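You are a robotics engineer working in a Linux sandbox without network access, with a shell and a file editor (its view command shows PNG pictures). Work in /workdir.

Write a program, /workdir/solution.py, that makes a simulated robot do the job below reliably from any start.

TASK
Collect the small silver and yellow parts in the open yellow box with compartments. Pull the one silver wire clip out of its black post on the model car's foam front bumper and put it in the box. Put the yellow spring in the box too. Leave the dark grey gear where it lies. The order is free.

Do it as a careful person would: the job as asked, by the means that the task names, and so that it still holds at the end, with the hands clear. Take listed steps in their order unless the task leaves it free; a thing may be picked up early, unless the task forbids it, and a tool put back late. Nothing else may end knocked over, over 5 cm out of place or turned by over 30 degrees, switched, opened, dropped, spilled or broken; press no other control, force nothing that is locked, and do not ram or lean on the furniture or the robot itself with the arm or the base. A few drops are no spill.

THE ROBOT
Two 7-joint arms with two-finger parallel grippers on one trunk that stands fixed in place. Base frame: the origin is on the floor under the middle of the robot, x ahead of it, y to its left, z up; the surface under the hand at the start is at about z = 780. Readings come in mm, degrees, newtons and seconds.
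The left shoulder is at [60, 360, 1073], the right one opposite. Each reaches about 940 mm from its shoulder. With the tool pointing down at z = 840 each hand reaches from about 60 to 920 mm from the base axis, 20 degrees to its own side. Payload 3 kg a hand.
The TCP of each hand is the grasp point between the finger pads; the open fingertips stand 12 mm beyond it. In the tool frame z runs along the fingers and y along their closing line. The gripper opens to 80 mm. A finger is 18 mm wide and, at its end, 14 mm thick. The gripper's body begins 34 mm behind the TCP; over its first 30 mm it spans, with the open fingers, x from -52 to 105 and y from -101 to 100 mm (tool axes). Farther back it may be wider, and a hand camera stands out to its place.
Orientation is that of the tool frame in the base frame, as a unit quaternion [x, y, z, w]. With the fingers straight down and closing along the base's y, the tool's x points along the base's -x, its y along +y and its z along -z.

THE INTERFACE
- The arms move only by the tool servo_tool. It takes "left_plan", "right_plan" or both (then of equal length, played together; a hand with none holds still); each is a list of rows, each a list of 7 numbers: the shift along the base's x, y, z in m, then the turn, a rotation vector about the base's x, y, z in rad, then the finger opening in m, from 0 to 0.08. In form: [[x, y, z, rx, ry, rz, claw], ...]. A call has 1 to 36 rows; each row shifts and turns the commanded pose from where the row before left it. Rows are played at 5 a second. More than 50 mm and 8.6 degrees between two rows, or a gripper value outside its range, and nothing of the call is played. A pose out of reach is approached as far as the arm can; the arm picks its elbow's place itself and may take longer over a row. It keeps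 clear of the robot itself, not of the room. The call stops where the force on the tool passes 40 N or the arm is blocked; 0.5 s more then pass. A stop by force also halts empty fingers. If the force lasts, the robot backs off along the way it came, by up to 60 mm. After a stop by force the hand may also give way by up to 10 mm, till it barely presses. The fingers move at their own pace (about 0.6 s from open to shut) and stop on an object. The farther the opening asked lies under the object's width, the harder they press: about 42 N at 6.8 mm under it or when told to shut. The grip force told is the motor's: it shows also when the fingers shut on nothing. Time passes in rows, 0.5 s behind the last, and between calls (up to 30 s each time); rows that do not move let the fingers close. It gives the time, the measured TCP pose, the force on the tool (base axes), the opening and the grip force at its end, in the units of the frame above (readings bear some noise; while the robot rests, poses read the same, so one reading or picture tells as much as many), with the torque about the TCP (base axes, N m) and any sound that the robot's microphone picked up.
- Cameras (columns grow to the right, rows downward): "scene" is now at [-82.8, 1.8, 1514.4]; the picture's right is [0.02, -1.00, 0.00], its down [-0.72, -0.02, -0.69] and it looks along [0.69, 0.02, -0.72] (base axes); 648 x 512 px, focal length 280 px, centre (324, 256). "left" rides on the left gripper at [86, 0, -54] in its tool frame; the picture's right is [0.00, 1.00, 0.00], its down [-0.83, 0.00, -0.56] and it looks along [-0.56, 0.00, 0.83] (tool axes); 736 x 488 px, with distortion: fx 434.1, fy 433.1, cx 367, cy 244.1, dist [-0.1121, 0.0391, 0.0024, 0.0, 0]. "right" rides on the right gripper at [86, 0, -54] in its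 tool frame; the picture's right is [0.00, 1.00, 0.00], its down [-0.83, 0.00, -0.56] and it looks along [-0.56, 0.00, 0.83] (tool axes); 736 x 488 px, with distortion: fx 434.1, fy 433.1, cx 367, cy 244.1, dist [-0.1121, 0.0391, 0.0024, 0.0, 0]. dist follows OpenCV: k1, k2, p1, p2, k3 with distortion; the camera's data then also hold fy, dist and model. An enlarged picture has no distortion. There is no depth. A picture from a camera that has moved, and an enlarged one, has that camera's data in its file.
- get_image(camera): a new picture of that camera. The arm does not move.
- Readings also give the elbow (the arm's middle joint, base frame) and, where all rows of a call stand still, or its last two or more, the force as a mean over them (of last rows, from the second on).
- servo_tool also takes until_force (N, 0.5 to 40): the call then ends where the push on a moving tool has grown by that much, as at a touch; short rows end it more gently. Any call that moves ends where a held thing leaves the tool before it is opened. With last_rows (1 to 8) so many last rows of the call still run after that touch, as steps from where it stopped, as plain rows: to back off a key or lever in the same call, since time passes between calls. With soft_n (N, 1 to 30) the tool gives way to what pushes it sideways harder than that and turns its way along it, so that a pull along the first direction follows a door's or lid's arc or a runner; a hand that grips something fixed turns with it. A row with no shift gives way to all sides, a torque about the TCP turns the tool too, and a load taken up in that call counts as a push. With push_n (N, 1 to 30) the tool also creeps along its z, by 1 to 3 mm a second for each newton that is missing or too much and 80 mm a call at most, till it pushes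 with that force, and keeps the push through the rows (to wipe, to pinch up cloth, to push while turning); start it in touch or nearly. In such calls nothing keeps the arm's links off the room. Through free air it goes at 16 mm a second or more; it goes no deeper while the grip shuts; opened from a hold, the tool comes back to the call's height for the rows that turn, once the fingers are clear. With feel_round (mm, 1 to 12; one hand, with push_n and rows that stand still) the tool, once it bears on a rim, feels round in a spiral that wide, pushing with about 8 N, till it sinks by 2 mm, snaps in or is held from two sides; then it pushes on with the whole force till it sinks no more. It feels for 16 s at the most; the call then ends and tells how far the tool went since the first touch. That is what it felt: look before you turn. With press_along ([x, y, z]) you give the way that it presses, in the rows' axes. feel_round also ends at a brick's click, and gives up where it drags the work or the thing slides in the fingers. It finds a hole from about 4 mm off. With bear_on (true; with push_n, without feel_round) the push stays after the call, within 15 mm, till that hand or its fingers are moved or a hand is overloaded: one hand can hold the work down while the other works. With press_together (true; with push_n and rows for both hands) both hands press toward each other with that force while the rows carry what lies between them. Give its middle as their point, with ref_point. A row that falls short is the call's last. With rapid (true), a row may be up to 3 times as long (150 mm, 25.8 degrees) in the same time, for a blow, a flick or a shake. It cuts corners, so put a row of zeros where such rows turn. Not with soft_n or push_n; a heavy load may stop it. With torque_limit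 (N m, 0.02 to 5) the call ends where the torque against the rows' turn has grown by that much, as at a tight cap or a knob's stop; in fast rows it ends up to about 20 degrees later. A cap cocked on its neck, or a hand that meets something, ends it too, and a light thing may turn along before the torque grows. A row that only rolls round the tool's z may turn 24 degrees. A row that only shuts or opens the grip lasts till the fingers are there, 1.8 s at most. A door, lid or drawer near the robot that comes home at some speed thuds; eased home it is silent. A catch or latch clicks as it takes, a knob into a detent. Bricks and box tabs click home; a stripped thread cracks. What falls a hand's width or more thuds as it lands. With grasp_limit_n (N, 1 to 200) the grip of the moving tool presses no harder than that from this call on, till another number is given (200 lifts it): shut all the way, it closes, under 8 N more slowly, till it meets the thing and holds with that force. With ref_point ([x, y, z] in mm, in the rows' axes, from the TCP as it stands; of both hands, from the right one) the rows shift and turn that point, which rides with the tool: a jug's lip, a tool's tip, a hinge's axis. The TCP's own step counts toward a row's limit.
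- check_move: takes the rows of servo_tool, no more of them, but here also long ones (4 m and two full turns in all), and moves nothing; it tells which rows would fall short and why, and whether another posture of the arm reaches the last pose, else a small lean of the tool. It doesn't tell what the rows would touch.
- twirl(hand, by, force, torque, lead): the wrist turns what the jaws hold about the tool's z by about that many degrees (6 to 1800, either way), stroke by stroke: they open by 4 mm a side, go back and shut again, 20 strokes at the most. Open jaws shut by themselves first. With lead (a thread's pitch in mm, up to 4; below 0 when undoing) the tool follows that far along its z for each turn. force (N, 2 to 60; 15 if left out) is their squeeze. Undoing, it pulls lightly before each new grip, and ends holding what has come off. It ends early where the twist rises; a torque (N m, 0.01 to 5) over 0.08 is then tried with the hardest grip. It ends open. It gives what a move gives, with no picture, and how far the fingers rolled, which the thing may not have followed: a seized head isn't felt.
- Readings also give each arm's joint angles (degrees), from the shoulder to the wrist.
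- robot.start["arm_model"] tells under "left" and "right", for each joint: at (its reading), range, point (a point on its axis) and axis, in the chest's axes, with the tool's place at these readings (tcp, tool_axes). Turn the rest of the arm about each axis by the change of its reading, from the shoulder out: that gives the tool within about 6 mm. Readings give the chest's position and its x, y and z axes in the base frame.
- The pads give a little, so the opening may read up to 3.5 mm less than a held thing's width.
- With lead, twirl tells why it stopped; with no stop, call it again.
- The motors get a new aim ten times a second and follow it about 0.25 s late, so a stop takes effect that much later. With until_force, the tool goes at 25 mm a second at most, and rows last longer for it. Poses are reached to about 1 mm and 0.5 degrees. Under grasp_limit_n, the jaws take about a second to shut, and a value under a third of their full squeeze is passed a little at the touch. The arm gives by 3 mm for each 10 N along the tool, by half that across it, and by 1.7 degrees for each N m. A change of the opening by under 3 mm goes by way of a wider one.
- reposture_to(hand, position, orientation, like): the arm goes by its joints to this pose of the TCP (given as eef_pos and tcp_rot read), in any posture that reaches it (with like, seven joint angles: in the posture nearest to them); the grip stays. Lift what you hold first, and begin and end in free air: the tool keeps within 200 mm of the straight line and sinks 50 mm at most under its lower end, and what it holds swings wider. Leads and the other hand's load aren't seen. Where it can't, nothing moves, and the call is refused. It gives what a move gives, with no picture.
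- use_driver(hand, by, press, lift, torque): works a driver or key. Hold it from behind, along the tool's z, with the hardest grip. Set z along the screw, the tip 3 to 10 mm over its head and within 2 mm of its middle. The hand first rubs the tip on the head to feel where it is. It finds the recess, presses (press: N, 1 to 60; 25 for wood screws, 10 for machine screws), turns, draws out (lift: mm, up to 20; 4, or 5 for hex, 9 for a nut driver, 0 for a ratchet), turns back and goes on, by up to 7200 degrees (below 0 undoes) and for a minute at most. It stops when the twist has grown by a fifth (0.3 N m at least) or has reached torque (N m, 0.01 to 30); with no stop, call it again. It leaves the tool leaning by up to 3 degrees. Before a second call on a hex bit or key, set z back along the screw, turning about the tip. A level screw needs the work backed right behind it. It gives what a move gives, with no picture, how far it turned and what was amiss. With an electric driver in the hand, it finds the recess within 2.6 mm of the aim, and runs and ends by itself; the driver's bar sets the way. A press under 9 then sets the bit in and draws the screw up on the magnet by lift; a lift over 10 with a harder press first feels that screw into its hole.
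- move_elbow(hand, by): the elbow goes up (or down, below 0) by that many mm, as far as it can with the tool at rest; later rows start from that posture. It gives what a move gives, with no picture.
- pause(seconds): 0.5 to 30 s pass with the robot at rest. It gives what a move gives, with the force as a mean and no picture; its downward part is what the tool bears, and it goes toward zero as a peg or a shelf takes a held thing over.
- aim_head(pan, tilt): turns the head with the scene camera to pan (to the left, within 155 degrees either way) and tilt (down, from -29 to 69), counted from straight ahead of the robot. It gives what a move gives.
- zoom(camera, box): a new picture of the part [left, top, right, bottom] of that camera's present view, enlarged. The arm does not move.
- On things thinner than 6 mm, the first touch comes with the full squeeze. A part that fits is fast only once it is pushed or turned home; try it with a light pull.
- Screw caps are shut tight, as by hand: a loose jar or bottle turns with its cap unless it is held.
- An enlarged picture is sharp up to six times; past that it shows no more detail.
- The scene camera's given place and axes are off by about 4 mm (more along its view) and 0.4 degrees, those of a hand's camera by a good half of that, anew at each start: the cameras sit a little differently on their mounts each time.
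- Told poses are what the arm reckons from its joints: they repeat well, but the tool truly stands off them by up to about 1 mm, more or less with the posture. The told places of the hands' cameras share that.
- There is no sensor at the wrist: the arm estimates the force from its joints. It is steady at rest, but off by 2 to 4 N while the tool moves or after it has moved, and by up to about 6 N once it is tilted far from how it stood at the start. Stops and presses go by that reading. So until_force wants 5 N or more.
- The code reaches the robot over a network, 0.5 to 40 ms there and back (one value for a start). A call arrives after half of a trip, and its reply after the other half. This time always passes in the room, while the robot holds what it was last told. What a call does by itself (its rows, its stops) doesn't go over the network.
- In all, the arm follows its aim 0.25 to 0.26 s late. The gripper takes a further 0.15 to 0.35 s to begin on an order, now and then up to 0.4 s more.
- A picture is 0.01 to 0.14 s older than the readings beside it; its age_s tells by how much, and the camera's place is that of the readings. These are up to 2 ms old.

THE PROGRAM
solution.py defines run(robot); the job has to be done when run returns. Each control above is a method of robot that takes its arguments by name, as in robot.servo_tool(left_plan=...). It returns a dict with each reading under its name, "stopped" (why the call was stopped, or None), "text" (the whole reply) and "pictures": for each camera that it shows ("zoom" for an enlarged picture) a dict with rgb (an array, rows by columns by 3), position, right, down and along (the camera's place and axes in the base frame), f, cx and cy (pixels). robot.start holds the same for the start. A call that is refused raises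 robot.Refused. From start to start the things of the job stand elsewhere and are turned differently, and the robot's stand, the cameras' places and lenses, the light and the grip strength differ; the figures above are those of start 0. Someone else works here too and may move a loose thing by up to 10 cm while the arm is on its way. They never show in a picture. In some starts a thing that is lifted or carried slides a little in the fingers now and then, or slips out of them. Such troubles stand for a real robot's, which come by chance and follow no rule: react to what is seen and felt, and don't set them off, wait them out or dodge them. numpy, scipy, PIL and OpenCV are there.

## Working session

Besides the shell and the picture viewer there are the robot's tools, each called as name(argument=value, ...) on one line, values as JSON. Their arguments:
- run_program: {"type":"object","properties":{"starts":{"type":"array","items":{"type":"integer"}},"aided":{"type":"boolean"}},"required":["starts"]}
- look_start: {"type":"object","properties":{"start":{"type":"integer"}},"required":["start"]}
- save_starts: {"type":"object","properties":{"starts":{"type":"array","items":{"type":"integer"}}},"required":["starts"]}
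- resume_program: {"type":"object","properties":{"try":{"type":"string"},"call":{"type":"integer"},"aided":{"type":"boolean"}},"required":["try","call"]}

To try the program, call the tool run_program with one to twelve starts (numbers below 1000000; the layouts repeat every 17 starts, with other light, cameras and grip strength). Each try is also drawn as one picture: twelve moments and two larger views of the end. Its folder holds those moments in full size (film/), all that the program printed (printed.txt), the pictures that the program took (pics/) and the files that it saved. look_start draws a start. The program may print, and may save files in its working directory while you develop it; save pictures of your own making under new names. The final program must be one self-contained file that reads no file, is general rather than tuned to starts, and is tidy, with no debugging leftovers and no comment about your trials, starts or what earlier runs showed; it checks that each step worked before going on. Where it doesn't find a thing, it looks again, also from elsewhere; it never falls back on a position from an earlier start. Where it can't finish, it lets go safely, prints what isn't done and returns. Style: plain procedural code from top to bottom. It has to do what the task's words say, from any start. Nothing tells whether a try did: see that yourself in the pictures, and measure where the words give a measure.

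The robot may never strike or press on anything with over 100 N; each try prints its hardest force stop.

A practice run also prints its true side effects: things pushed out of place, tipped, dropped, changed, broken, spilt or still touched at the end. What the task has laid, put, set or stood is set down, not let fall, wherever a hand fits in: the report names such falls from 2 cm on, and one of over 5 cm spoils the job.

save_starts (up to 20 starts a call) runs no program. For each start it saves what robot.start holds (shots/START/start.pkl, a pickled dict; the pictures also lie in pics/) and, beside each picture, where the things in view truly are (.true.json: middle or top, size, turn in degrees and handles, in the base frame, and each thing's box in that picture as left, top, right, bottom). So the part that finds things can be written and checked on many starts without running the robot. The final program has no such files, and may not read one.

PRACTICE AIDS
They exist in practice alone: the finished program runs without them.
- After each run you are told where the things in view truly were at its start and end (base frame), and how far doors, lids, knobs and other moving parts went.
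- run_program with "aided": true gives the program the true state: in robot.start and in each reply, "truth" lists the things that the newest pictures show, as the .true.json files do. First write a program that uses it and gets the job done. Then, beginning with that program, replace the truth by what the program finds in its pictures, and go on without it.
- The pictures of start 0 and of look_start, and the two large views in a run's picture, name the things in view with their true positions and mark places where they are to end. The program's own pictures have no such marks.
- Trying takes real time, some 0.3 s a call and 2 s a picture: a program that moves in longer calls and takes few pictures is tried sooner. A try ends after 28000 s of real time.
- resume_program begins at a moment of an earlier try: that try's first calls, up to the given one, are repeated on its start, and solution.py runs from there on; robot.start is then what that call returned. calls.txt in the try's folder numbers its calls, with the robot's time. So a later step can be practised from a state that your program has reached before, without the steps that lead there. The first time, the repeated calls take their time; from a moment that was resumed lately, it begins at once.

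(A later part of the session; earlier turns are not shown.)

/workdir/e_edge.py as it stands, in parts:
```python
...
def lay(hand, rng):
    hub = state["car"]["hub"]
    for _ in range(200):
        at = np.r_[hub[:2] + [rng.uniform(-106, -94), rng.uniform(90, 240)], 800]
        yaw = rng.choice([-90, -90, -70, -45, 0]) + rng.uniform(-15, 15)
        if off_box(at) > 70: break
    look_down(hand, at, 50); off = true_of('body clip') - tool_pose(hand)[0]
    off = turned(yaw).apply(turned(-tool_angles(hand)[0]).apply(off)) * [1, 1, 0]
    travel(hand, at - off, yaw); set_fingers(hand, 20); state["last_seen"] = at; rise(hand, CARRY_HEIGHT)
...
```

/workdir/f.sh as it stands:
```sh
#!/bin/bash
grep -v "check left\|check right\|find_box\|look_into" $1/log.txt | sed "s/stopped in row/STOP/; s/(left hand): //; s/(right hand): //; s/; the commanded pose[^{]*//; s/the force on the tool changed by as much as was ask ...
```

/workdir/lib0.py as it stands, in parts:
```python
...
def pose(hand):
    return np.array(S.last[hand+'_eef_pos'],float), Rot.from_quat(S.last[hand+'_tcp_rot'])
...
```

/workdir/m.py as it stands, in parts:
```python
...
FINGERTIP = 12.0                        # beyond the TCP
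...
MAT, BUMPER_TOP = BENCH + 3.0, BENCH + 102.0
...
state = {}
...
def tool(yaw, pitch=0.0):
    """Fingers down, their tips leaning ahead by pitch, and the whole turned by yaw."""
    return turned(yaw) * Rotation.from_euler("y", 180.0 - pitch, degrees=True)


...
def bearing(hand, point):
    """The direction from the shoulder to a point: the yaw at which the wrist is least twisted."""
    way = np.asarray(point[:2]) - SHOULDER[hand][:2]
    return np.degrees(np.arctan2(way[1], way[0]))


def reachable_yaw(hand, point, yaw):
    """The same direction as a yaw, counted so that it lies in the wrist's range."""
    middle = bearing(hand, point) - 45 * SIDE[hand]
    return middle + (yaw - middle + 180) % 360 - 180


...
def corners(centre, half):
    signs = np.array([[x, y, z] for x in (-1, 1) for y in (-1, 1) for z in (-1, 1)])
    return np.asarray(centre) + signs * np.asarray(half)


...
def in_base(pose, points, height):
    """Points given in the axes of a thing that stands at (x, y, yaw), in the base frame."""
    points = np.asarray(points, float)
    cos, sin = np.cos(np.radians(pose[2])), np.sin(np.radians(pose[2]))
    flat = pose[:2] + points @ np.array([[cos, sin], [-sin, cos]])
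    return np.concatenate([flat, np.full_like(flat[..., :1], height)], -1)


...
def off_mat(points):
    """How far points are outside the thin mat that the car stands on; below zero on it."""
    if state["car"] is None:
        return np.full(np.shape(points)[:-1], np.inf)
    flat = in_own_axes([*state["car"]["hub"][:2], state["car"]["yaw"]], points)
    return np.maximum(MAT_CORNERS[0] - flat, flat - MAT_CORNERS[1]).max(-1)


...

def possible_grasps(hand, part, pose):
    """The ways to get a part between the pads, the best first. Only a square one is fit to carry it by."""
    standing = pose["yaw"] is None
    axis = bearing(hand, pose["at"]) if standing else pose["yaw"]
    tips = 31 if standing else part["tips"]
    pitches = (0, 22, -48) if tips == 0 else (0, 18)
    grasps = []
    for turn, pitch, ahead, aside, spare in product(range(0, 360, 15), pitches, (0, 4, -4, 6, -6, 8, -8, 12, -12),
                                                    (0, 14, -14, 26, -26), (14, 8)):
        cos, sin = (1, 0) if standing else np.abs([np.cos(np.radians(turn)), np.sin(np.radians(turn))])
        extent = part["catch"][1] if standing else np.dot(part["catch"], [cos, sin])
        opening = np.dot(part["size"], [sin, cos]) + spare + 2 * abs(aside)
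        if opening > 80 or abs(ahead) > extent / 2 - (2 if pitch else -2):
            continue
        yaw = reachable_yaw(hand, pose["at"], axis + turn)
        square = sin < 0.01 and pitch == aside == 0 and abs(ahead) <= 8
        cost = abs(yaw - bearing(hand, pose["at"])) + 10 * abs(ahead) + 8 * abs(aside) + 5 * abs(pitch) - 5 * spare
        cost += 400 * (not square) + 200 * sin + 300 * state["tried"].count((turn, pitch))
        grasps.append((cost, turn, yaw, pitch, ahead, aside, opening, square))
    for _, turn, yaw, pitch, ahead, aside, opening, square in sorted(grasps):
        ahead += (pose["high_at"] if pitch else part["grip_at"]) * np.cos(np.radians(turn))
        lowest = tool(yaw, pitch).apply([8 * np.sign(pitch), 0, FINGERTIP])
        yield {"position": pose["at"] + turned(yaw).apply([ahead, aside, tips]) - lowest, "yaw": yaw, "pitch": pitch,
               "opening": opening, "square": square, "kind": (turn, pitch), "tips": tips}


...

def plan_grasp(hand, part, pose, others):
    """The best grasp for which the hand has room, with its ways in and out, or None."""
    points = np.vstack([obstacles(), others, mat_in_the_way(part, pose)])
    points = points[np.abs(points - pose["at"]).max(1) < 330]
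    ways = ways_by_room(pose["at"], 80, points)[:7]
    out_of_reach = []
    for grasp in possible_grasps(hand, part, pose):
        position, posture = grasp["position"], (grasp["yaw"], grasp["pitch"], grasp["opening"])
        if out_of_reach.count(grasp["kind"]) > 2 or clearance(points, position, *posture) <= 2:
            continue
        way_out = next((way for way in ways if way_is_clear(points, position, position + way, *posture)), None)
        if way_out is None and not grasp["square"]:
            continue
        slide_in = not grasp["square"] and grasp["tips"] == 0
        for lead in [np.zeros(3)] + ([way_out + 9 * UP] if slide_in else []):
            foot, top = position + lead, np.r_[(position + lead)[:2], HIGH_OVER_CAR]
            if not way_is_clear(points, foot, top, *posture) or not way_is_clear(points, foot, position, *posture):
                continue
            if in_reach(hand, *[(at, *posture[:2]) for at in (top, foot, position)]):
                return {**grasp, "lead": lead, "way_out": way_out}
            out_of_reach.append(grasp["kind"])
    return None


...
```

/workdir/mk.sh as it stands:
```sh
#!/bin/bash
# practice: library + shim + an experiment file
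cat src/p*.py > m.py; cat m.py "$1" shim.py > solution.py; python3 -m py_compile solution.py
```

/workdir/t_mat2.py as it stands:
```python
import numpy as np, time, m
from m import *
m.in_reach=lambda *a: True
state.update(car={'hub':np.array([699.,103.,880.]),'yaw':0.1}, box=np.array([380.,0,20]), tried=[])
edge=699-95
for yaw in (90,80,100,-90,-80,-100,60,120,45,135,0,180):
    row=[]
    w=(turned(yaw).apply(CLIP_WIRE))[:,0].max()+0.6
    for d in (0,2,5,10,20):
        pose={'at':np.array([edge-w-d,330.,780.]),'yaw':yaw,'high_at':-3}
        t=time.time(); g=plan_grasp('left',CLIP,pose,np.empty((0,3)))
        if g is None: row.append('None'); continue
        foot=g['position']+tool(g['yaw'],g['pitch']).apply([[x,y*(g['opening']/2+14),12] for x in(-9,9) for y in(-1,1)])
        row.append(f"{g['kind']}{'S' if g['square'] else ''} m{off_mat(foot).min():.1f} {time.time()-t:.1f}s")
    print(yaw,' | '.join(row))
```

```bash
cd /workdir && cp src_v6/p5_task.py src/p5_task.py && python3 - <<'E'
p='src/p5_task.py'; s=open(p).read()
old=s[s.index('def possible_grasps'):s.index('def plan_grasp')]
new='''def mat_overlap(middle, yaw, opening):
    """How far open fingers reach into a small margin round the mat."""
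    feet = in_base([*middle[:2], yaw], corners([0, 0, 0], [9, opening / 2 + 14, 0])[:, :2], MAT)
    return np.clip(2 - off_mat(feet).min(), 0, 6)


def possible_grasps(hand, part, pose):
    """The ways to get a part between the pads, the best first. Only a square one is fit to carry it by."""
    standing = pose["yaw"] is None
    axis = bearing(hand, pose["at"]) if standing else pose["yaw"]
    tips = 31 if standing else part["tips"]
    pitches = (0, 22, -48) if tips == 0 else (0, 18)
    # A finger that stands on the mat passes over a flat part beside it.
    beside_mat = tips == 0 and off_mat(in_base([*pose["at"][:2], axis], [part["grip_at"], 0], MAT)) > -2
    grasps = []
    for turn, pitch, ahead, aside, spare in product(range(0, 360, 15), pitches, (0, 4, -4, 6, -6, 8, -8, 12, -12),
                                                    (0, 14, -14, 26, -26), (14, 8)):
        cos, sin = (1, 0) if standing else np.abs([np.cos(np.radians(turn)), np.sin(np.radians(turn))])
        extent = part["catch"][1] if standing else np.dot(part["catch"], [cos, sin])
        opening = np.dot(part["size"], [sin, cos]) + spare + 2 * abs(aside)
        if opening > 80 or abs(ahead) > extent / 2 - (2 if pitch else -2):
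            continue
        yaw = reachable_yaw(hand, pose["at"], axis + turn)
        square = sin < 0.01 and pitch == aside == 0 and abs(ahead) <= 8
        along = ahead + (pose["high_at"] if pitch else part["grip_at"]) * np.cos(np.radians(turn))
        middle = in_base([*pose["at"][:2], yaw], [along, aside], pose["at"][2] + tips)
        cost = abs(yaw - bearing(hand, pose["at"])) + 10 * abs(ahead) + 8 * abs(aside) + 5 * abs(pitch) - 5 * spare
        cost += 400 * (not square) + 200 * sin + 300 * state["tried"].count((turn, pitch))
        cost += 300 * mat_overlap(middle, yaw, opening) if beside_mat else 0
        grasps.append((cost, turn, yaw, pitch, middle, opening, square))
    for _, turn, yaw, pitch, middle, opening, square in sorted(grasps, key=lambda grasp: grasp[0]):
        lowest = tool(yaw, pitch).apply([8 * np.sign(pitch), 0, FINGERTIP])
        yield {"position": middle - lowest, "yaw": yaw, "pitch": pitch, "opening": opening, "square": square,
               "kind": (turn, pitch), "tips": tips}


'''
s=s.replace(old,new)
open(p,'w').write(s)
E
cat src/p*.py > m.py; python3 t_mat2.py
```

```text
90 (270, 0) m1.2 0.2s | (270, 0) m3.2 0.2s | (270, 0) m4.2 0.1s | (270, 0) m5.2 0.1s | (180, 0)S m1.8 0.1s
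80 (0, 0)S m-22.5 0.1s | (270, 0) m-0.5 0.1s | (285, 0) m2.1 0.1s | (285, 0) m5.1 0.1s | (0, 0)S m1.9 0.1s
100 (255, 0) m2.6 0.1s | (255, 0) m2.6 0.1s | (255, 0) m5.6 0.1s | (255, 0) m6.6 0.1s | (180, 0)S m4.2 0.1s
-90 (90, 0) m1.3 0.1s | (90, 0) m3.3 0.1s | (90, 0) m4.3 0.1s | (90, 0) m5.3 0.1s | (0, 0)S m1.9 0.1s
-80 (0, 0)S m-25.6 0.1s | (0, 0)S m-23.6 0.1s | (90, 0) m-0.6 0.1s | (75, 0) m3.7 0.1s | (75, 0) m7.7 0.1s
-100 (105, 0) m2.8 0.1s | (105, 0) m2.8 0.1s | (105, 0) m2.1 0.1s | (105, 0) m6.8 0.2s | (180, 0)S m4.2 0.2s
60 (300, 0) m3.2 0.1s | (300, 0) m3.2 0.1s | (300, 0) m4.2 0.1s | (300, 0) m5.2 0.2s | (0, 0)S m2.3 0.1s
120 (240, 0) m5.5 0.1s | (240, 0) m7.5 0.1s | (225, 0) m4.0 0.1s | (180, 0)S m2.6 0.2s | (180, 0)S m8.0 0.2s
45 (315, 0) m3.0 0.2s | (315, 0) m3.0 0.2s | (315, 0) m4.0 0.2s | (315, 0) m5.0 0.2s | (0, 0)S m2.5 0.2s
135 (180, 0)S m2.6 0.2s | (180, 0)S m2.4 0.1s | (180, 0)S m2.6 0.1s | (180, 0)S m4.8 0.1s | (180, 0)S m14.8 0.2s
0 (0, 0)S m2.7 0.2s | (0, 0)S m2.7 0.1s | (0, 0)S m3.7 0.2s | (0, 0)S m4.7 0.2s | (0, 0)S m14.7 0.2s
180 (180, 0)S m17.6 0.2s | (180, 0)S m19.6 0.2s | (180, 0)S m22.6 0.2s | (180, 0)S m27.6 0.2s | (180, 0)S m37.6 0.2s
```

```bash
cd /workdir && sed -i 's/rng.uniform(-106, -94)/rng.uniform(-116, -98)/; s/rng.choice(\[-90, -90, -70, -45, 0\])/rng.choice([-90, -90, -90, -70, -45, -115])/' e_edge.py && ./mk.sh e_edge.py
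```

```text
(no output)
```

run_program(starts=[21,22,37,24,30,31], aided=true)

```text
start 21: the program ran to its end; ended at 500 s after 385 calls; force stops 0; side effects: none; picture: runs/039_start21/film.png
truly, at the start (base frame, mm): front left body pad middle [790.0, 187.0, 922.0], turned to -0.0 degrees (shut -12.0, open 12.0); body clip middle [786.0, 187.0, 912.0], turned -90.0 degrees; parts tray middle [344.0, -124.0, 795.0], turned -2.0 degrees; shock spring middle [520.0, -110.0, 802.0], turned -90.0 degrees; rear left body pad middle [750.0, -284.0, 955.0], turned to -0.0 degrees (shut -12.0, open 12.0); rear left wheel nut middle [700.0, -226.0, 880.0], turned -90.0 degrees; front left wheel nut middle [700.0, 104.0, 880.0], turned -90.0 degrees; rear left wheel hub middle [712.0, -226.0, 880.0], turned to 0.0 degrees (shut 0.0, open 360.0); rear left wheel middle [722.0, -226.0, 880.0], turned -90.0 degrees; front left wheel hub middle [712.0, 104.0, 880.0], turned to -0.0 degrees (shut 0.0, open 360.0); rear left tyre warmer middle [721.0, -226.0, 879.0], turned -90.0 degrees; front left wheel middle [722.0, 104.0, 880.0], turned -90.0 degrees; front left tyre warmer middle [722.0, 104.0, 879.0], turned -90.0 degrees; front left steering knuckle middle [732.0, 104.0, 882.0], turned to 0.0 degrees (shut -18.0, open 18.0); leaf crumb middle [671.0, 200.0, 784.0], turned -112.0 degrees; dusting brush middle [730.0, 390.0, 791.0], turned -4.0 degrees
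truly, at the end (base frame, mm): front left body pad middle [790.0, 187.0, 922.0], turned to -3.4 degrees (shut -12.0, open 12.0); body clip middle [388.0, -159.0, 785.0], turned 165.0 degrees; parts tray middle [344.0, -124.0, 795.0], turned -2.0 degrees; shock spring middle [520.0, -110.0, 802.0], turned -90.0 degrees; socket screw middle [368.0, -135.0, 786.0], turned 159.0 degrees; socket screw middle [400.0, -134.0, 786.0], turned 14.0 degrees; pinion gear middle [460.0, -210.0, 787.0], turned -90.0 degrees; rear left wheel nut middle [700.0, -226.0, 880.0], turned -90.0 degrees; rear left wheel hub middle [712.0, -226.0, 880.0], turned to 0.0 degrees (shut 0.0, open 360.0); rear left wheel middle [722.0, -226.0, 880.0], turned -90.0 degrees; rear left tyre warmer middle [721.0, -226.0, 879.0], turned -90.0 degrees; hex driver middle [697.0, -534.0, 792.0], turned 4.0 degrees; hex driver middle [700.0, -502.0, 792.0], turned 1.0 degrees; wheel wrench middle [660.0, -610.0, 793.0], turned -6.0 degrees; hex driver middle [703.0, -470.0, 792.0], turned -2.0 degrees; front left wheel nut middle [700.0, 104.0, 880.0], turned -90.0 degrees
truly, parts that move: front left body pad turns from -12 (shut) to 12 (open) degrees: -0 at the start, -3.4 to -0 on the way, -3.4 at the end; rear left body pad turns from -12 (shut) to 12 (open) degrees: -0 at the start, -0 to -0 on the way, -0 at the end; rear left wheel hub turns from 0 (shut) to 360 (open) degrees: 0 at the start, 0 to 0 on the way, 0 at the end; front left wheel hub turns from 0 (shut) to 360 (open) degrees: -0 at the start, -0 to -0 on the way, -0 at the end; front left steering knuckle turns from -18 (shut) to 18 (open) degrees: 0 at the start, 0 to 0 on the way, 0 at the end; left battery strap turns from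 0 (shut) to 100 (open) degrees: -0 at the start, -0 to -0 on the way, -0 at the end; motor fan rotor turns from 0 (shut) to 360 (open) degrees: 0 at the start, 0 to 0 on the way, 0 at the end; middle body pad turns from -4 (shut) to 44 (open) degrees: -0 at the start, -0 to -0 on the way, -0 at the end

start 22: the program ran to its end; ended at 580 s after 457 calls; force stops 0; side effects: none; picture: runs/039_start22/film.png
truly, at the start (base frame, mm): front left body pad middle [790.0, 137.0, 922.0], turned to -0.0 degrees (shut -12.0, open 12.0); body clip middle [786.0, 137.0, 912.0], turned -90.0 degrees; parts tray middle [342.0, -80.0, 795.0], turned -154.0 degrees; shock spring middle [520.0, -160.0, 802.0], turned -90.0 degrees; rear left body pad middle [750.0, -334.0, 955.0], turned to -0.0 degrees (shut -12.0, open 12.0); rear left wheel nut middle [700.0, -276.0, 880.0], turned -90.0 degrees; rear left wheel hub middle [711.0, -276.0, 880.0], turned to 0.0 degrees (shut 0.0, open 360.0); rear left wheel middle [722.0, -276.0, 880.0], turned -90.0 degrees; rear left tyre warmer middle [721.0, -276.0, 879.0], turned -90.0 degrees; front left wheel nut middle [700.0, 54.0, 880.0], turned -90.0 degrees; front left wheel hub middle [712.0, 54.0, 880.0], turned to -0.0 degrees (shut 0.0, open 360.0); black battery plug middle [788.0, -104.0, 888.0], turned -90.0 degrees; front left wheel middle [722.0, 54.0, 880.0], turned -90.0 degrees; left battery strap middle [803.0, -165.0, 881.0], turned to -0.0 degrees (shut 0.0, open 100.0); front left tyre warmer middle [722.0, 54.0, 879.0], turned -90.0 degrees; pinion gear middle [460.0, -260.0, 787.0], turned -90.0 degrees
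truly, at the end (base frame, mm): front left body pad middle [790.0, 137.0, 922.0], turned to -1.6 degrees (shut -12.0, open 12.0); body clip middle [286.0, -69.0, 788.0], turned 6.0 degrees; parts tray middle [342.0, -80.0, 795.0], turned -154.0 degrees; shock spring middle [520.0, -160.0, 802.0], turned -90.0 degrees; socket screw middle [316.0, -81.0, 786.0], turned 7.0 degrees; socket screw middle [288.0, -97.0, 786.0], turned -138.0 degrees; pinion gear middle [460.0, -260.0, 787.0], turned -90.0 degrees; front left wheel nut middle [700.0, 54.0, 880.0], turned -90.0 degrees; hex driver middle [697.0, -584.0, 792.0], turned 4.0 degrees; hex driver middle [700.0, -552.0, 792.0], turned 1.0 degrees; front left wheel hub middle [712.0, 54.0, 880.0], turned to -0.0 degrees (shut 0.0, open 360.0); hex driver middle [703.0, -520.0, 792.0], turned -2.0 degrees; rear left wheel middle [722.0, -276.0, 880.0], turned -90.0 degrees; front left wheel middle [722.0, 54.0, 880.0], turned -90.0 degrees; rear left tyre warmer middle [721.0, -276.0, 879.0], turned -90.0 degrees; front left tyre warmer middle [722.0, 54.0, 879.0], turned -90.0 degrees
truly, parts that move: front left body pad turns from -12 (shut) to 12 (open) degrees: -0 at the start, -1.6 to -0 on the way, -1.6 at the end; rear left body pad turns from -12 (shut) to 12 (open) degrees: -0 at the start, -0 to -0 on the way, -0 at the end; rear left wheel hub turns from 0 (shut) to 360 (open) degrees: 0 at the start, 0 to 0 on the way, 0 at the end; front left wheel hub turns from 0 (shut) to 360 (open) degrees: -0 at the start, -0 to -0 on the way, -0 at the end; left battery strap turns from 0 (shut) to 100 (open) degrees: -0 at the start, -0 to -0 on the way, -0 at the end; motor fan rotor turns from 0 (shut) to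 360 (open) degrees: 0 at the start, 0 to 0 on the way, -0 at the end; front left steering knuckle turns from -18 (shut) to 18 (open) degrees: 0 at the start, 0 to 0 on the way, 0 at the end; front right body pad turns from -12 (shut) to 12 (open) degrees: -0 at the start, -0 to -0 on the way, -0 at the end

start 37: the program ran to its end; ended at 486 s after 367 calls; force stops 2, the hardest at 40 N; side effects: none; picture: runs/039_start37/film.png
truly, at the start (base frame, mm): front left body pad middle [840.0, 137.0, 922.0], turned to -0.0 degrees (shut -12.0, open 12.0); parts tray middle [416.0, -99.0, 795.0], turned -144.0 degrees; shock spring middle [570.0, -160.0, 802.0], turned -90.0 degrees; rear left wheel nut middle [750.0, -276.0, 880.0], turned -90.0 degrees; rear left wheel hub middle [761.0, -276.0, 880.0], turned to 0.0 degrees (shut 0.0, open 360.0); rear left body pad middle [800.0, -334.0, 955.0], turned to -0.0 degrees (shut -12.0, open 12.0); rear left wheel middle [772.0, -276.0, 880.0], turned -90.0 degrees; rear left tyre warmer middle [771.0, -276.0, 879.0], turned -90.0 degrees; pinion gear middle [510.0, -260.0, 787.0], turned -90.0 degrees; dry grass stalk middle [697.0, -348.0, 784.0], turned -112.0 degrees; leaf crumb middle [765.0, -246.0, 784.0], turned -112.0 degrees; leaf crumb middle [771.0, -287.0, 784.0], turned -112.0 degrees; left battery strap middle [853.0, -165.0, 881.0], turned to -0.0 degrees (shut 0.0, open 100.0); front left wheel nut middle [750.0, 54.0, 880.0], turned -90.0 degrees; dusting brush middle [780.0, 340.0, 791.0], turned -4.0 degrees; black battery plug middle [838.0, -104.0, 888.0], turned -90.0 degrees
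truly, at the end (base frame, mm): front left body pad middle [841.0, 136.0, 922.0], turned to 1.4 degrees (shut -12.0, open 12.0); body clip middle [368.0, -104.0, 788.0], turned -143.0 degrees; parts tray middle [416.0, -99.0, 795.0], turned -144.0 degrees; shock spring middle [570.0, -160.0, 802.0], turned -90.0 degrees; socket screw middle [390.0, -105.0, 786.0], turned 17.0 degrees; socket screw middle [366.0, -126.0, 786.0], turned -128.0 degrees; pinion gear middle [510.0, -260.0, 787.0], turned -90.0 degrees; front left wheel nut middle [751.0, 54.0, 880.0], turned -92.0 degrees; rear left tyre warmer middle [771.0, -277.0, 879.0], turned -90.0 degrees; front left wheel hub middle [762.0, 54.0, 880.0], turned to -11.5 degrees (shut 0.0, open 360.0); front left wheel middle [773.0, 54.0, 880.0], turned -92.0 degrees; front left tyre warmer middle [772.0, 53.0, 879.0], turned -92.0 degrees; front left steering knuckle middle [783.0, 53.0, 882.0], turned to -1.9 degrees (shut -18.0, open 18.0); motor fan rotor middle [830.0, -51.0, 876.0], turned to 0.0 degrees (shut 0.0, open 360.0); battery pack middle [854.0, -171.0, 867.0], turned -90.0 degrees; hex driver middle [747.0, -584.0, 792.0], turned 4.0 degrees
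truly, parts that move: front left body pad turns from -12 (shut) to 12 (open) degrees: -0 at the start, -0 to 1.4 on the way, 1.4 at the end; rear left wheel hub turns from 0 (shut) to 360 (open) degrees: 0 at the start, 0 to 0.4 on the way, 0.4 at the end; rear left body pad turns from -12 (shut) to 12 (open) degrees: -0 at the start, -0 to -0 on the way, -0 at the end; left battery strap turns from 0 (shut) to 100 (open) degrees: -0 at the start, -0 to -0 on the way, -0 at the end; motor fan rotor turns from 0 (shut) to 360 (open) degrees: 0 at the start, 0 to 0 on the way, 0 at the end; front left wheel hub turns from 0 (shut) to 360 (open) degrees: -0 at the start, -11.6 to -0 on the way, -11.5 at the end; front left steering knuckle turns from -18 (shut) to 18 (open) degrees: 0 at the start, -1.9 to 0 on the way, -1.9 at the end; car power button slides from 0 (shut) to 2 (open) mm: -0 at the start, -0 to -0 on the way, -0 at the end

start 24: the program ran to its end; ended at 523 s after 430 calls; force stops 1, the hardest at 40 N; side effects: none; picture: runs/039_start24/film.png
truly, at the start (base frame, mm): front left body pad middle [790.0, 137.0, 922.0], turned to -0.0 degrees (shut -12.0, open 12.0); parts tray middle [471.0, 72.0, 795.0], turned -14.0 degrees; shock spring middle [520.0, -160.0, 802.0], turned -90.0 degrees; rear left wheel nut middle [700.0, -276.0, 880.0], turned -90.0 degrees; rear left wheel hub middle [711.0, -276.0, 880.0], turned to 0.0 degrees (shut 0.0, open 360.0); rear left wheel middle [722.0, -276.0, 880.0], turned -90.0 degrees; rear left tyre warmer middle [721.0, -276.0, 879.0], turned -90.0 degrees; left battery strap middle [803.0, -165.0, 881.0], turned to -0.0 degrees (shut 0.0, open 100.0); black battery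 plug middle [788.0, -104.0, 888.0], turned -90.0 degrees; battery pack middle [803.0, -170.0, 867.0], turned -90.0 degrees; black battery lead middle [836.0, -81.0, 923.0]; motor fan rotor middle [779.0, -50.0, 876.0], turned to 0.0 degrees (shut 0.0, open 360.0); pinion gear middle [460.0, -260.0, 787.0], turned -90.0 degrees; leaf crumb middle [715.0, -246.0, 784.0], turned -112.0 degrees; dry grass stalk middle [647.0, -348.0, 784.0], turned -112.0 degrees; leaf crumb middle [721.0, -287.0, 784.0], turned -112.0 degrees
truly, at the end (base frame, mm): front left body pad middle [790.0, 137.0, 922.0], turned to 0.7 degrees (shut -12.0, open 12.0); parts tray middle [471.0, 72.0, 795.0], turned -14.0 degrees; shock spring middle [520.0, -160.0, 802.0], turned -90.0 degrees; sponge middle [710.0, 460.0, 796.0]; microfibre cloth middle [461.0, 779.0, 783.0], its own corners [[284.0, 937.0, 783.0], [305.0, 614.0, 784.0], [628.0, 628.0, 783.0], [607.0, 950.0, 785.0]], 100% lying open; dusting brush middle [730.0, 340.0, 791.0], turned -4.0 degrees; hex driver middle [697.0, -584.0, 792.0], turned 4.0 degrees; hex driver middle [700.0, -552.0, 792.0], turned 1.0 degrees; hex driver middle [703.0, -520.0, 792.0], turned -2.0 degrees; battery pack middle [820.0, 539.0, 791.0], turned -90.0 degrees; wheel wrench middle [660.0, -660.0, 793.0], turned -6.0 degrees; pinion gear middle [460.0, -260.0, 787.0], turned -90.0 degrees; socket screw middle [477.0, 125.0, 786.0], turned 168.0 degrees; orange charge plug middle [830.0, 653.0, 785.0], turned 91.0 degrees
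truly, parts that move: front left body pad turns from -12 (shut) to 12 (open) degrees: -0 at the start, -0 to 0.7 on the way, 0.7 at the end; rear left wheel hub turns from 0 (shut) to 360 (open) degrees: 0 at the start, 0 to 0 on the way, 0 at the end; left battery strap turns from 0 (shut) to 100 (open) degrees: -0 at the start, -0 to -0 on the way, -0 at the end; motor fan rotor turns from 0 (shut) to 360 (open) degrees: 0 at the start, 0 to 0 on the way, 0 at the end; front left wheel hub turns from 0 (shut) to 360 (open) degrees: -0 at the start, -0 to -0 on the way, -0 at the end; front left steering knuckle turns from -18 (shut) to 18 (open) degrees: 0 at the start, 0 to 0 on the way, 0 at the end; front right body pad turns from -12 (shut) to 12 (open) degrees: -0 at the start, -0 to -0 on the way, -0 at the end; front right steering knuckle turns from -18 (shut) to 18 (open) degrees: -0 at the start, -0 to -0 on the way, -0 at the end

start 30: the program ran to its end; ended at 532 s after 476 calls; force stops 0; side effects: clip is still touched; picture: runs/039_start30/film.png
truly, at the start (base frame, mm): front left body pad middle [840.0, 137.0, 922.0], turned to -0.0 degrees (shut -12.0, open 12.0); body clip middle [836.0, 137.0, 912.0], turned -90.0 degrees; parts tray middle [488.0, 160.0, 795.0], turned 118.0 degrees; shock spring middle [570.0, -160.0, 802.0], turned -90.0 degrees; socket screw middle [468.0, 213.0, 786.0], turned 134.0 degrees; socket screw middle [486.0, 186.0, 786.0], turned -81.0 degrees; socket screw middle [421.0, 180.0, 786.0], turned 123.0 degrees; rear left wheel nut middle [750.0, -276.0, 880.0], turned -90.0 degrees; rear left wheel hub middle [761.0, -276.0, 880.0], turned to 0.0 degrees (shut 0.0, open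 360.0); rear left body pad middle [800.0, -334.0, 955.0], turned to -0.0 degrees (shut -12.0, open 12.0); socket screw middle [444.0, 129.0, 786.0], turned -60.0 degrees; socket screw middle [527.0, 149.0, 786.0], turned -176.0 degrees; rear left wheel middle [772.0, -276.0, 880.0], turned -90.0 degrees; rear left tyre warmer middle [771.0, -276.0, 879.0], turned -90.0 degrees; front left wheel nut middle [750.0, 54.0, 880.0], turned -90.0 degrees; black battery plug middle [838.0, -104.0, 888.0], turned -90.0 degrees
truly, at the end (base frame, mm): front left body pad middle [840.0, 137.0, 922.0], turned to -1.3 degrees (shut -12.0, open 12.0); body clip middle [718.0, 174.0, 998.0], turned 75.0 degrees; parts tray middle [488.0, 160.0, 795.0], turned 118.0 degrees; shock spring middle [570.0, -160.0, 802.0], turned -90.0 degrees; front left wheel nut middle [750.0, 54.0, 880.0], turned -90.0 degrees; front left wheel hub middle [762.0, 54.0, 880.0], turned to -0.0 degrees (shut 0.0, open 360.0); front left wheel middle [772.0, 54.0, 880.0], turned -90.0 degrees; front left steering knuckle middle [782.0, 54.0, 882.0], turned to 0.0 degrees (shut -18.0, open 18.0); front left tyre warmer middle [771.0, 54.0, 879.0], turned -90.0 degrees; leaf crumb middle [721.0, 150.0, 784.0], turned -112.0 degrees; leaf crumb middle [784.0, 193.0, 784.0], turned -112.0 degrees; plastic shaving middle [826.0, 171.0, 784.0], turned -140.0 degrees; dusting brush middle [780.0, 340.0, 791.0], turned -4.0 degrees; motor fan rotor middle [829.0, -50.0, 876.0], turned to 0.0 degrees (shut 0.0, open 360.0); socket screw middle [527.0, 149.0, 786.0], turned -176.0 degrees; model race car middle [896.0, -97.0, 949.0], turned -90.0 degrees
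truly, parts that move: front left body pad turns from -12 (shut) to 12 (open) degrees: -0 at the start, -1.3 to -0 on the way, -1.3 at the end; rear left wheel hub turns from 0 (shut) to 360 (open) degrees: 0 at the start, 0 to 0 on the way, 0 at the end; rear left body pad turns from -12 (shut) to 12 (open) degrees: -0 at the start, -0 to -0 on the way, -0 at the end; front left wheel hub turns from 0 (shut) to 360 (open) degrees: -0 at the start, -0 to -0 on the way, -0 at the end; motor fan rotor turns from 0 (shut) to 360 (open) degrees: 0 at the start, 0 to 0 on the way, 0 at the end; front left steering knuckle turns from -18 (shut) to 18 (open) degrees: 0 at the start, 0 to 0 on the way, 0 at the end; middle body pad turns from -4 (shut) to 44 (open) degrees: -0 at the start, -0 to -0 on the way, -0 at the end; car power button slides from 0 (shut) to 2 (open) mm: -0 at the start, -0 to -0 on the way, -0 at the end

start 31: the program ran to its end; ended at 858 s after 813 calls; force stops 0; side effects: none; picture: runs/039_start31/film.png
truly, at the start (base frame, mm): front left body pad middle [790.0, 187.0, 922.0], turned to -0.0 degrees (shut -12.0, open 12.0); body clip middle [786.0, 187.0, 912.0], turned -90.0 degrees; parts tray middle [499.0, 105.0, 795.0], turned -84.0 degrees; shock spring middle [520.0, -110.0, 802.0], turned -90.0 degrees; rear left wheel nut middle [700.0, -226.0, 880.0], turned -90.0 degrees; rear left body pad middle [750.0, -284.0, 955.0], turned to -0.0 degrees (shut -12.0, open 12.0); rear left wheel hub middle [712.0, -226.0, 880.0], turned to 0.0 degrees (shut 0.0, open 360.0); rear left wheel middle [722.0, -226.0, 880.0], turned -90.0 degrees; rear left tyre warmer middle [721.0, -226.0, 879.0], turned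 -90.0 degrees; black battery plug middle [788.0, -54.0, 888.0], turned -90.0 degrees; left battery strap middle [803.0, -115.0, 881.0], turned to -0.0 degrees (shut 0.0, open 100.0); battery pack middle [803.0, -120.0, 867.0], turned -90.0 degrees; black battery lead middle [836.0, -31.0, 923.0]; motor fan rotor middle [779.0, 0.0, 876.0], turned to 0.0 degrees (shut 0.0, open 360.0); front left wheel nut middle [700.0, 104.0, 880.0], turned -90.0 degrees; front left wheel hub middle [712.0, 104.0, 880.0], turned to -0.0 degrees (shut 0.0, open 360.0)
truly, at the end (base frame, mm): front left body pad middle [790.0, 187.0, 922.0], turned to -2.0 degrees (shut -12.0, open 12.0); body clip middle [545.0, 390.0, 774.0], turned -40.0 degrees; parts tray middle [499.0, 105.0, 795.0], turned -84.0 degrees; shock spring middle [520.0, -110.0, 802.0], turned -90.0 degrees; battery pack middle [820.0, 589.0, 791.0], turned -90.0 degrees; sponge middle [710.0, 510.0, 796.0]; charger current dial middle [936.0, 617.0, 836.0], turned to 0.0 degrees (shut -60.0, open 60.0); battery charger middle [960.0, 570.0, 804.0], turned -90.0 degrees; dusting brush middle [730.0, 390.0, 791.0], turned -4.0 degrees; orange charge plug middle [830.0, 703.0, 785.0], turned 91.0 degrees; red charge lead middle [867.0, 721.0, 785.0]; left box latch middle [1094.0, 442.0, 848.0], turned to 0.0 degrees (shut 0.0, open 80.0); blue charger supply cord middle [1053.0, 350.0, 812.0]; orange charger supply cord middle [1056.0, 353.0, 811.0]; shock oil bottle middle [1120.0, 590.0, 841.0], turned -90.0 degrees; battery box main switch middle [1099.0, 405.0, 805.0], turned to 24.0 degrees (shut 0.0, open 24.0)
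truly, parts that move: front left body pad turns from -12 (shut) to 12 (open) degrees: -0 at the start, -2 to -0 on the way, -2 at the end; rear left body pad turns from -12 (shut) to 12 (open) degrees: -0 at the start, -0 to -0 on the way, -0 at the end; rear left wheel hub turns from 0 (shut) to 360 (open) degrees: 0 at the start, 0 to 0 on the way, 0 at the end; left battery strap turns from 0 (shut) to 100 (open) degrees: -0 at the start, -0 to -0 on the way, -0 at the end; motor fan rotor turns from 0 (shut) to 360 (open) degrees: 0 at the start, 0 to 0 on the way, -0 at the end; front left wheel hub turns from 0 (shut) to 360 (open) degrees: -0 at the start, -0 to -0 on the way, -0 at the end; front left steering knuckle turns from -18 (shut) to 18 (open) degrees: 0 at the start, 0 to 0 on the way, 0 at the end; car power button slides from 0 (shut) to 2 (open) mm: -0 at the start, -0 to -0 on the way, -0 at the end
```

```bash
cd /workdir && for r in runs/039*; do echo $r; grep -h 'CASE\|RES' $r/log.txt | cut -c1-200; done
```

```text
runs/039_start21
CASE laid [-104.8  186.   781. ] (-159.0, 81) offcar 141
RES [-0.8 -0.7] 0.89 left ((75, 0), 46, '', 'gap', 0.8, 'dz', (0.8)) False [-156.8  160.   784. ] (106.0, 112)
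RES [-1.6 -0.4] 0.91 left ((0, 0), 23, '', 'gap', 1.2, 'dz', (0.8)) True [-156.8  160.   866. ] (105.0, 109)
CASE laid [-104.8  219.   784. ] (3.0, 112) offcar 163
RES [-0.6 -0.9] 0.92 left ((90, 0), 45, '', 'gap', 29.2, 'dz', (1.0)) False [-105.8  224.   784. ] (-1.0, 112)
RES [-0.5 -0.9] 0.92 left ((105, 0), 40, '', 'gap', 2.7, 'dz', (1.5)) False [-102.8  243.   784. ] (18.0, 112)
RES [-1.3 -1. ] 0.9 left ((75, 0), 40, '', 'gap', 0.9, 'dz', (0.8)) False [-120.8  168.   784. ] (68.0, 112)
RES [-0.9 -0.5] 0.96 left ((0, 0), 23, '', 'gap', 1.1, 'dz', (0.7)) True [-122.8  166.   866. ] (-92.0, 77)
CASE laid [-106.8  131.   781. ] (180.0, 81) offcar 115
RES [-1.7 -0.8] 0.92 left ((90, 0), 45, '', 'gap', 29.5, 'dz', (1.3)) False [-108.8  132.   781. ] (179.0, 81)
RES [-2.2 -0.9] 0.94 left ((105, 0), 46, '', 'gap', 0.1, 'dz', (0.3)) False [-100.8  153.   781. ] (-175.0, 81)
RES [-1.4 -1.1] 0.9 left ((270, 0), 39, '', 'gap', 30.1, 'dz', (0.6)) False [-174.8  182.   781. ] (-175.0, 81)
RES [-0.6  0.1] 0.97 left ((0, 0), 23, '', 'gap', 0.1, 'dz', (0.6)) True [-174.8  182.   863. ] (-175.0, 81)
CASE laid [-100.8  228.   782. ] (-126.0, 87) offcar 167
RES [-0.9 -0.8] 0.86 left ((0, 0), 23, '', 'gap', 0.6, 'dz', (3.6)) True [-99.8 229.  866. ] (-136.0, 83)
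RES in box True [ 388. -159.  785.]
runs/039_start22
CASE laid [-98.5 175.2 782. ] (-169.0, 87) offcar 130
RES [0.9 1.4] 0.77 left ((0, 0), 23, '', 'gap', 0.0, 'dz', (2.7)) True [-95.5 178.2 867. ] (169.0, 82)
CASE laid [-100.5  167.2  782. ] (148.0, 74) offcar 127
RES [-0.6  1.1] 0.85 left ((135, 0), 42, '', 'gap', 0.0, 'dz', (0.1)) False [-94.5 177.2 782. ] (165.0, 74)
RES [-0.2  2. ] 0.92 left ((105, 0), 40, '', 'gap', 0.0, 'dz', (0.8)) False [-92.5 182.2 783. ] (151.0, 76)
RES [-2.1  2.8] 0.88 left ((315, 0), 42, '', 'gap', 1.1, 'dz', (-3.1)) False [-91.5 211.2 783. ] (139.0, 76)
RES [0.6 1.9] 0.92 left ((135, 0), 36, '', 'gap', 0.0, 'dz', (-3.2)) False [-143.5  160.2  781. ] (105.0, 81)
RES [0.4 3.4] 0.85 left ((180, 0), 23, '', 'gap', 0.7, 'dz', (-0.1)) True [-144.5  162.2  866. ] (106.0, 84)
CASE laid [-109.5  185.2  784. ] (133.0, 112) offcar 145
RES [-0.1  1.6] 0.84 left ((315, 0), 42, '', 'gap', 1.8, 'dz', (0.0)) False [-176.5  147.2  868. ] (-46.0, 84)
RES [-0.5  1.7] 0.97 left ((0, 0), 23, '', 'gap', 0.4, 'dz', (0.1)) True [-200.5  427.2  866. ] (28.0, 108)
CASE laid [-103.5   92.2  784. ] (11.0, 112) offcar 102
RES [0.8 0.9] 0.91 left ((75, 0), 40, '', 'gap', 0.7, 'dz', (0.0)) False [-165.5  124.2  784. ] (64.0, 112)
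RES [0.8 1.1] 0.92 left ((0, 0), 23, '', 'gap', 0.4, 'dz', (0.1)) True [-165.5  125.2  867. ] (61.0, 110)
RES in box True [286. -69. 788.]
runs/039_start24
CASE laid [-103.5  122.   781. ] (-170.0, 81) offcar 109
RES [-0.9 -0.2] 0.91 left ((90, 0), 45, '', 'gap', 29.2, 'dz', (0.9)) False [-88.5 126.  787. ] (83.0, 112)
RES [-1.  0.] 0.91 left ((0, 0), 23, '', 'gap', 0.4, 'dz', (0.4)) True [-88.5 126.  866. ] (84.0, 111)
CASE laid [-111.5  236.   784. ] (-9.0, 112) offcar 181
RES [-0.2 -1.3] 0.94 left ((90, 0), 45, '', 'gap', 0.0, 'dz', (0.6)) False [-137.5  234.   784. ] (-157.0, 112)
RES [ -15.1 -144.2] 0.5 left ((345, 0), 31, '', 'gap', 0.0, 'dz', (0.4)) False [-137.5  234.   784. ] (-157.0, 112)
RES [-0.4 -0.1] 0.74 left ((180, 0), 23, '', 'gap', 0.4, 'dz', (0.3)) True [-137.5  234.   867. ] (-155.0, 112)
CASE laid [-205.5   17.   814. ] (-179.0, 112) offcar 198
RES not found
runs/039_start30
CASE slipped [ 87.2 180.2 787. ] (31.0, 112) offcar 45
RES [ 1.7 -1.1] 0.88 left ((345, 22), 31, '', 'gap', 0.0, 'dz', (1.3)) False [  7.2 181.2 787. ] (11.0, 112)
RES [ 0.7 -0.2] 0.97 left ((0, 0), 23, '', 'gap', 0.0, 'dz', (0.9)) True [  7.2 181.2 867. ] (8.0, 102)
CASE laid [-84.8 161.2 990. ] (87.0, 74) offcar 111
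RES [ 91.1 -37.8] 0.63 left ((150, 0), 37, 'lead', 'gap', 0.0, 'dz', (1.0)) False [ 38.2 475.2 869. ] (111.0, 98)
RES [84.1  7.1] 0.47 left None False [-327.8   -9.8  925. ] (-1.0, 94)
RES not found
runs/039_start31
CASE laid [-104.2  188.8  781. ] (164.0, 81) offcar 142
RES [0.8 0.5] 0.91 left ((105, 0), 46, '', 'gap', 0.0, 'dz', (0.3)) False [-155.2  285.8  774. ] (-40.0, 82)
RES [213.8 -21.8] 0.58 left None False [-155.2  285.8  774. ] (-40.0, 82)
RES [266.6 147.8] 0.53 left None False [-155.2  285.8  774. ] (-40.0, 82)
RES [ 1.4 -2.2] 0.5 left None False [-155.2  285.8  774. ] (-40.0, 82)
RES [254.6 235. ] 0.47 left None False [-155.2  285.8  774. ] (-40.0, 82)
RES [214.2 -22.2] 0.56 left None False [-155.2  285.8  774. ] (-40.0, 82)
RES [267.  147.8] 0.55 left None False [-155.2  285.8  774. ] (-40.0, 82)
runs/039_start37
CASE laid [-98.5 129.2 782. ] (-149.0, 87) offcar 107
RES [0.3 0. ] 0.88 left ((0, 0), 23, '', 'gap', 0.1, 'dz', (3.2)) True [-99.5 129.2 861. ] (-150.0, 86)
CASE laid [-104.5  206.2  781. ] (-174.0, 81) offcar 154
RES [-0.  -1.1] 0.88 left ((90, 0), 45, '', 'gap', 29.9, 'dz', (0.6)) False [-103.5  204.2  781. ] (-174.0, 81)
RES [-0.7 -0.1] 0.9 left ((270, 0), 45, '', 'gap', 30.1, 'dz', (0.3)) False [-159.5  148.2  781. ] (-174.0, 81)
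RES [ 0.  -0.3] 0.8 left ((0, 0), 23, '', 'gap', 0.2, 'dz', (0.6)) True [-160.5  148.2  865. ] (-171.0, 83)
CASE laid [-101.5   85.2  783. ] (-20.0, 94) offcar 98
RES [ 2.4 -1.4] 0.72 left ((105, 0), 40, '', 'gap', 0.0, 'dz', (3.3)) False [-101.5   85.2  783. ] (-23.0, 89)
RES [ 0.5 -0.4] 0.8 left ((120, 0), 45, '', 'gap', 0.0, 'dz', (0.4)) False [-91.5 100.2 787. ] (-52.0, 112)
RES [ 0.7 -0.4] 0.93 left ((150, 0), 31, '', 'gap', 0.0, 'dz', (-2.6)) False [-162.5  132.2  784. ] (-96.0, 112)
RES [ 0.  -1.2] 0.94 left ((180, 0), 23, '', 'gap', 0.0, 'dz', (0.6)) True [-162.5  132.2  866. ] (-100.0, 106)
CASE laid [-36.5  32.2 784. ] (38.0, 81) offcar 28
RES [ 0.6 -1.4] 0.77 left ((210, 22), 65, 'lead', 'gap', 0.8, 'dz', (2.0)) False [-79.5  93.2 787. ] (-134.0, 112)
RES [-1.  -0.2] 0.86 left ((180, 0), 23, '', 'gap', 0.7, 'dz', (0.4)) True [-80.5  93.2 866. ] (-132.0, 110)
RES in box True [ 368. -104.  788.]
```

```bash
cd /workdir && grep -n 'CASE' runs/039_start30/log.txt runs/039_start24/log.txt runs/039_start37/log.txt | cut -c1-120; for s in 30; do n=$(grep -n 'CASE' runs/039_start$s/log.txt | sed -n 2p | cut -d: -f1); sed -n "$((n-34)),$((n))p" runs/039_start$s/log.txt | grep -v 'match_clip\|plan_grasp\|check' | sed "s/stopped in row/STOP/; s/(left hand): //; s/; the commanded pose[^{]*//; s/the force on the tool changed by as much as was asked/touch/; s/'//g; s/  */ /g" | cut -c1-220; done
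```

```text
runs/039_start30/log.txt:36:CASE slipped [ 87.2 180.2 787. ] (31.0, 112) offcar 45
runs/039_start30/log.txt:108:CASE laid [-84.8 161.2 990. ] (87.0, 74) offcar 111
runs/039_start24/log.txt:42:CASE laid [-103.5  122.   781. ] (-170.0, 81) offcar 109
runs/039_start24/log.txt:108:CASE laid [-111.5  236.   784. ] (-9.0, 112) offcar 181
runs/039_start24/log.txt:323:CASE laid [-205.5   17.   814. ] (-179.0, 112) offcar 198
runs/039_start37/log.txt:43:CASE laid [-98.5 129.2 782. ] (-149.0, 87) offcar 107
runs/039_start37/log.txt:88:CASE laid [-104.5  206.2  781. ] (-174.0, 81) offcar 154
runs/039_start37/log.txt:175:CASE laid [-101.5   85.2  783. ] (-20.0, 94) offcar 98
runs/039_start37/log.txt:283:CASE laid [-36.5  32.2 784. ] (38.0, 81) offcar 28
#77 t92.7 l n14 [762.9, 226.2, 933.0] F [-0.1, 0.2, -1.4] w 29.1 0.1 q7 -62.0 
 look left 79
 look left 81
 clip_on_bench -> {at: ([759.3, 235.6, 783. ]), yaw: (282.0), high_at: (9.0), match: (0.9712146520614624)} 3.4s
#83 t97.0 l n5 [763.0, 226.2, 933.0] F [-0.1, 0.4, -1.4] w 29.1 0.0 q7 -61.9 
#84 t98.0 l n2 [761.4, 223.9, 875.5] F [-1.2, -1.7, -0.2] w 29.1 0.1 q7 -61.4 
#85 t98.7 l n1 [762.0, 224.1, 862.6] F [-0.9, -0.4, -0.4] w 29.1 0.0 q7 -61.3 
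 look left 87
 look left 89
 clip_on_bench -> {at: ([760.1, 235.6, 783. ]), yaw: (282.0), high_at: (9.0), match: (0.9617581367492676)} 2.6s
#91 t104.0 l n5 [761.8, 224.2, 862.1] F [0.0, -0.7, -0.9] w 26.0 0.0 q7 -61.3 
#92 t105.4 l n2 [762.9, 224.1, 845.4] F [-1.5, 0.2, -0.8] w 24.0 0.1 q7 -60.9 
#93 t109.1 l n12 [762.7, 224.1, 798.5] F [-1.5, 0.2, -1.1] w 21.9 0.1 q7 -60.5 
#94 t110.9 l n8 [762.6, 223.9, 795.8] F [-1.1, -1.4, 0.0] w 25.0 0.1 q7 -60.5 STOP 6 touch
#95 t113.4 l n5 [762.6, 223.9, 795.9] F [-0.7, -0.5, 0.1] w 0.0 13.4 q7 -60.5 {body clip: ([759.0, 236.0, 788.0], 8.0, 102, [780.0, 797.0])}
#96 t115.1 l n6 [762.9, 223.5, 875.3] F [-0.7, -0.6, -1.4] w 0.0 13.1 q7 -61.1 {body clip: ([759.0, 235.0, 868.0], 8.0, 102, [859.0, 876.0])}
 look left 98
 clip_on_bench -> None 0.2s
RES [ 0.7 -0.2] 0.97 left ((0, 0), 23, , gap, 0.0, dz, (0.9)) True [ 7.2 181.2 867. ] (8.0, 102)
#100 t119.9 l n15 [684.0, 224.6, 1011.5] F [-0.5, -0.3, -1.4] w 0.0 13.3 q7 0.2 {body clip: ([670.0, 227.0, 1010.0], 86.0, 74, [1001.0, 1020.0])}
 look left 102
#103 t123.0 l n8 [658.8, 224.8, 875.2] F [-1.7, 0.3, -0.3] w 0.0 13.5 q7 -23.4 {body clip: ([648.0, 232.0, 867.0], 48.0, 102, [859.0, 876.0])}
#104 t124.1 l n3 [658.5, 224.5, 799.3] F [-0.9, -0.1, -2.4] w 0.0 13.5 q7 -22.4 {body clip: ([648.0, 231.0, 792.0], 47.0, 102, [783.0, 801.0])}
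#105 t126.0 l n5 [657.4, 224.2, 799.6] F [-1.8, 0.5, -1.8] w 20.1 0.0 q7 -22.8 {body clip: ([640.0, 223.0, 792.0], 47.0, 102, [783.0, 801.0])}
#106 t127.2 l n3 [657.8, 224.5, 875.3] F [0.4, -3.1, -1.8] w 20.1 0.1 q7 -23.6 {body clip: ([641.0, 223.0, 868.0], 47.0, 102, [859.0, 876.0])}
#108 t129.3 l n8 [684.2, 224.9, 991.1] F [-2.8, -0.4, -1.4] w 20.1 0.1 q7 0.7 {body clip: ([668.0, 216.0, 990.0], 87.0, 74, [980.0, 1000.0])}
 look left 110
CASE laid [-84.8 161.2 990. ] (87.0, 74) offcar 111
```

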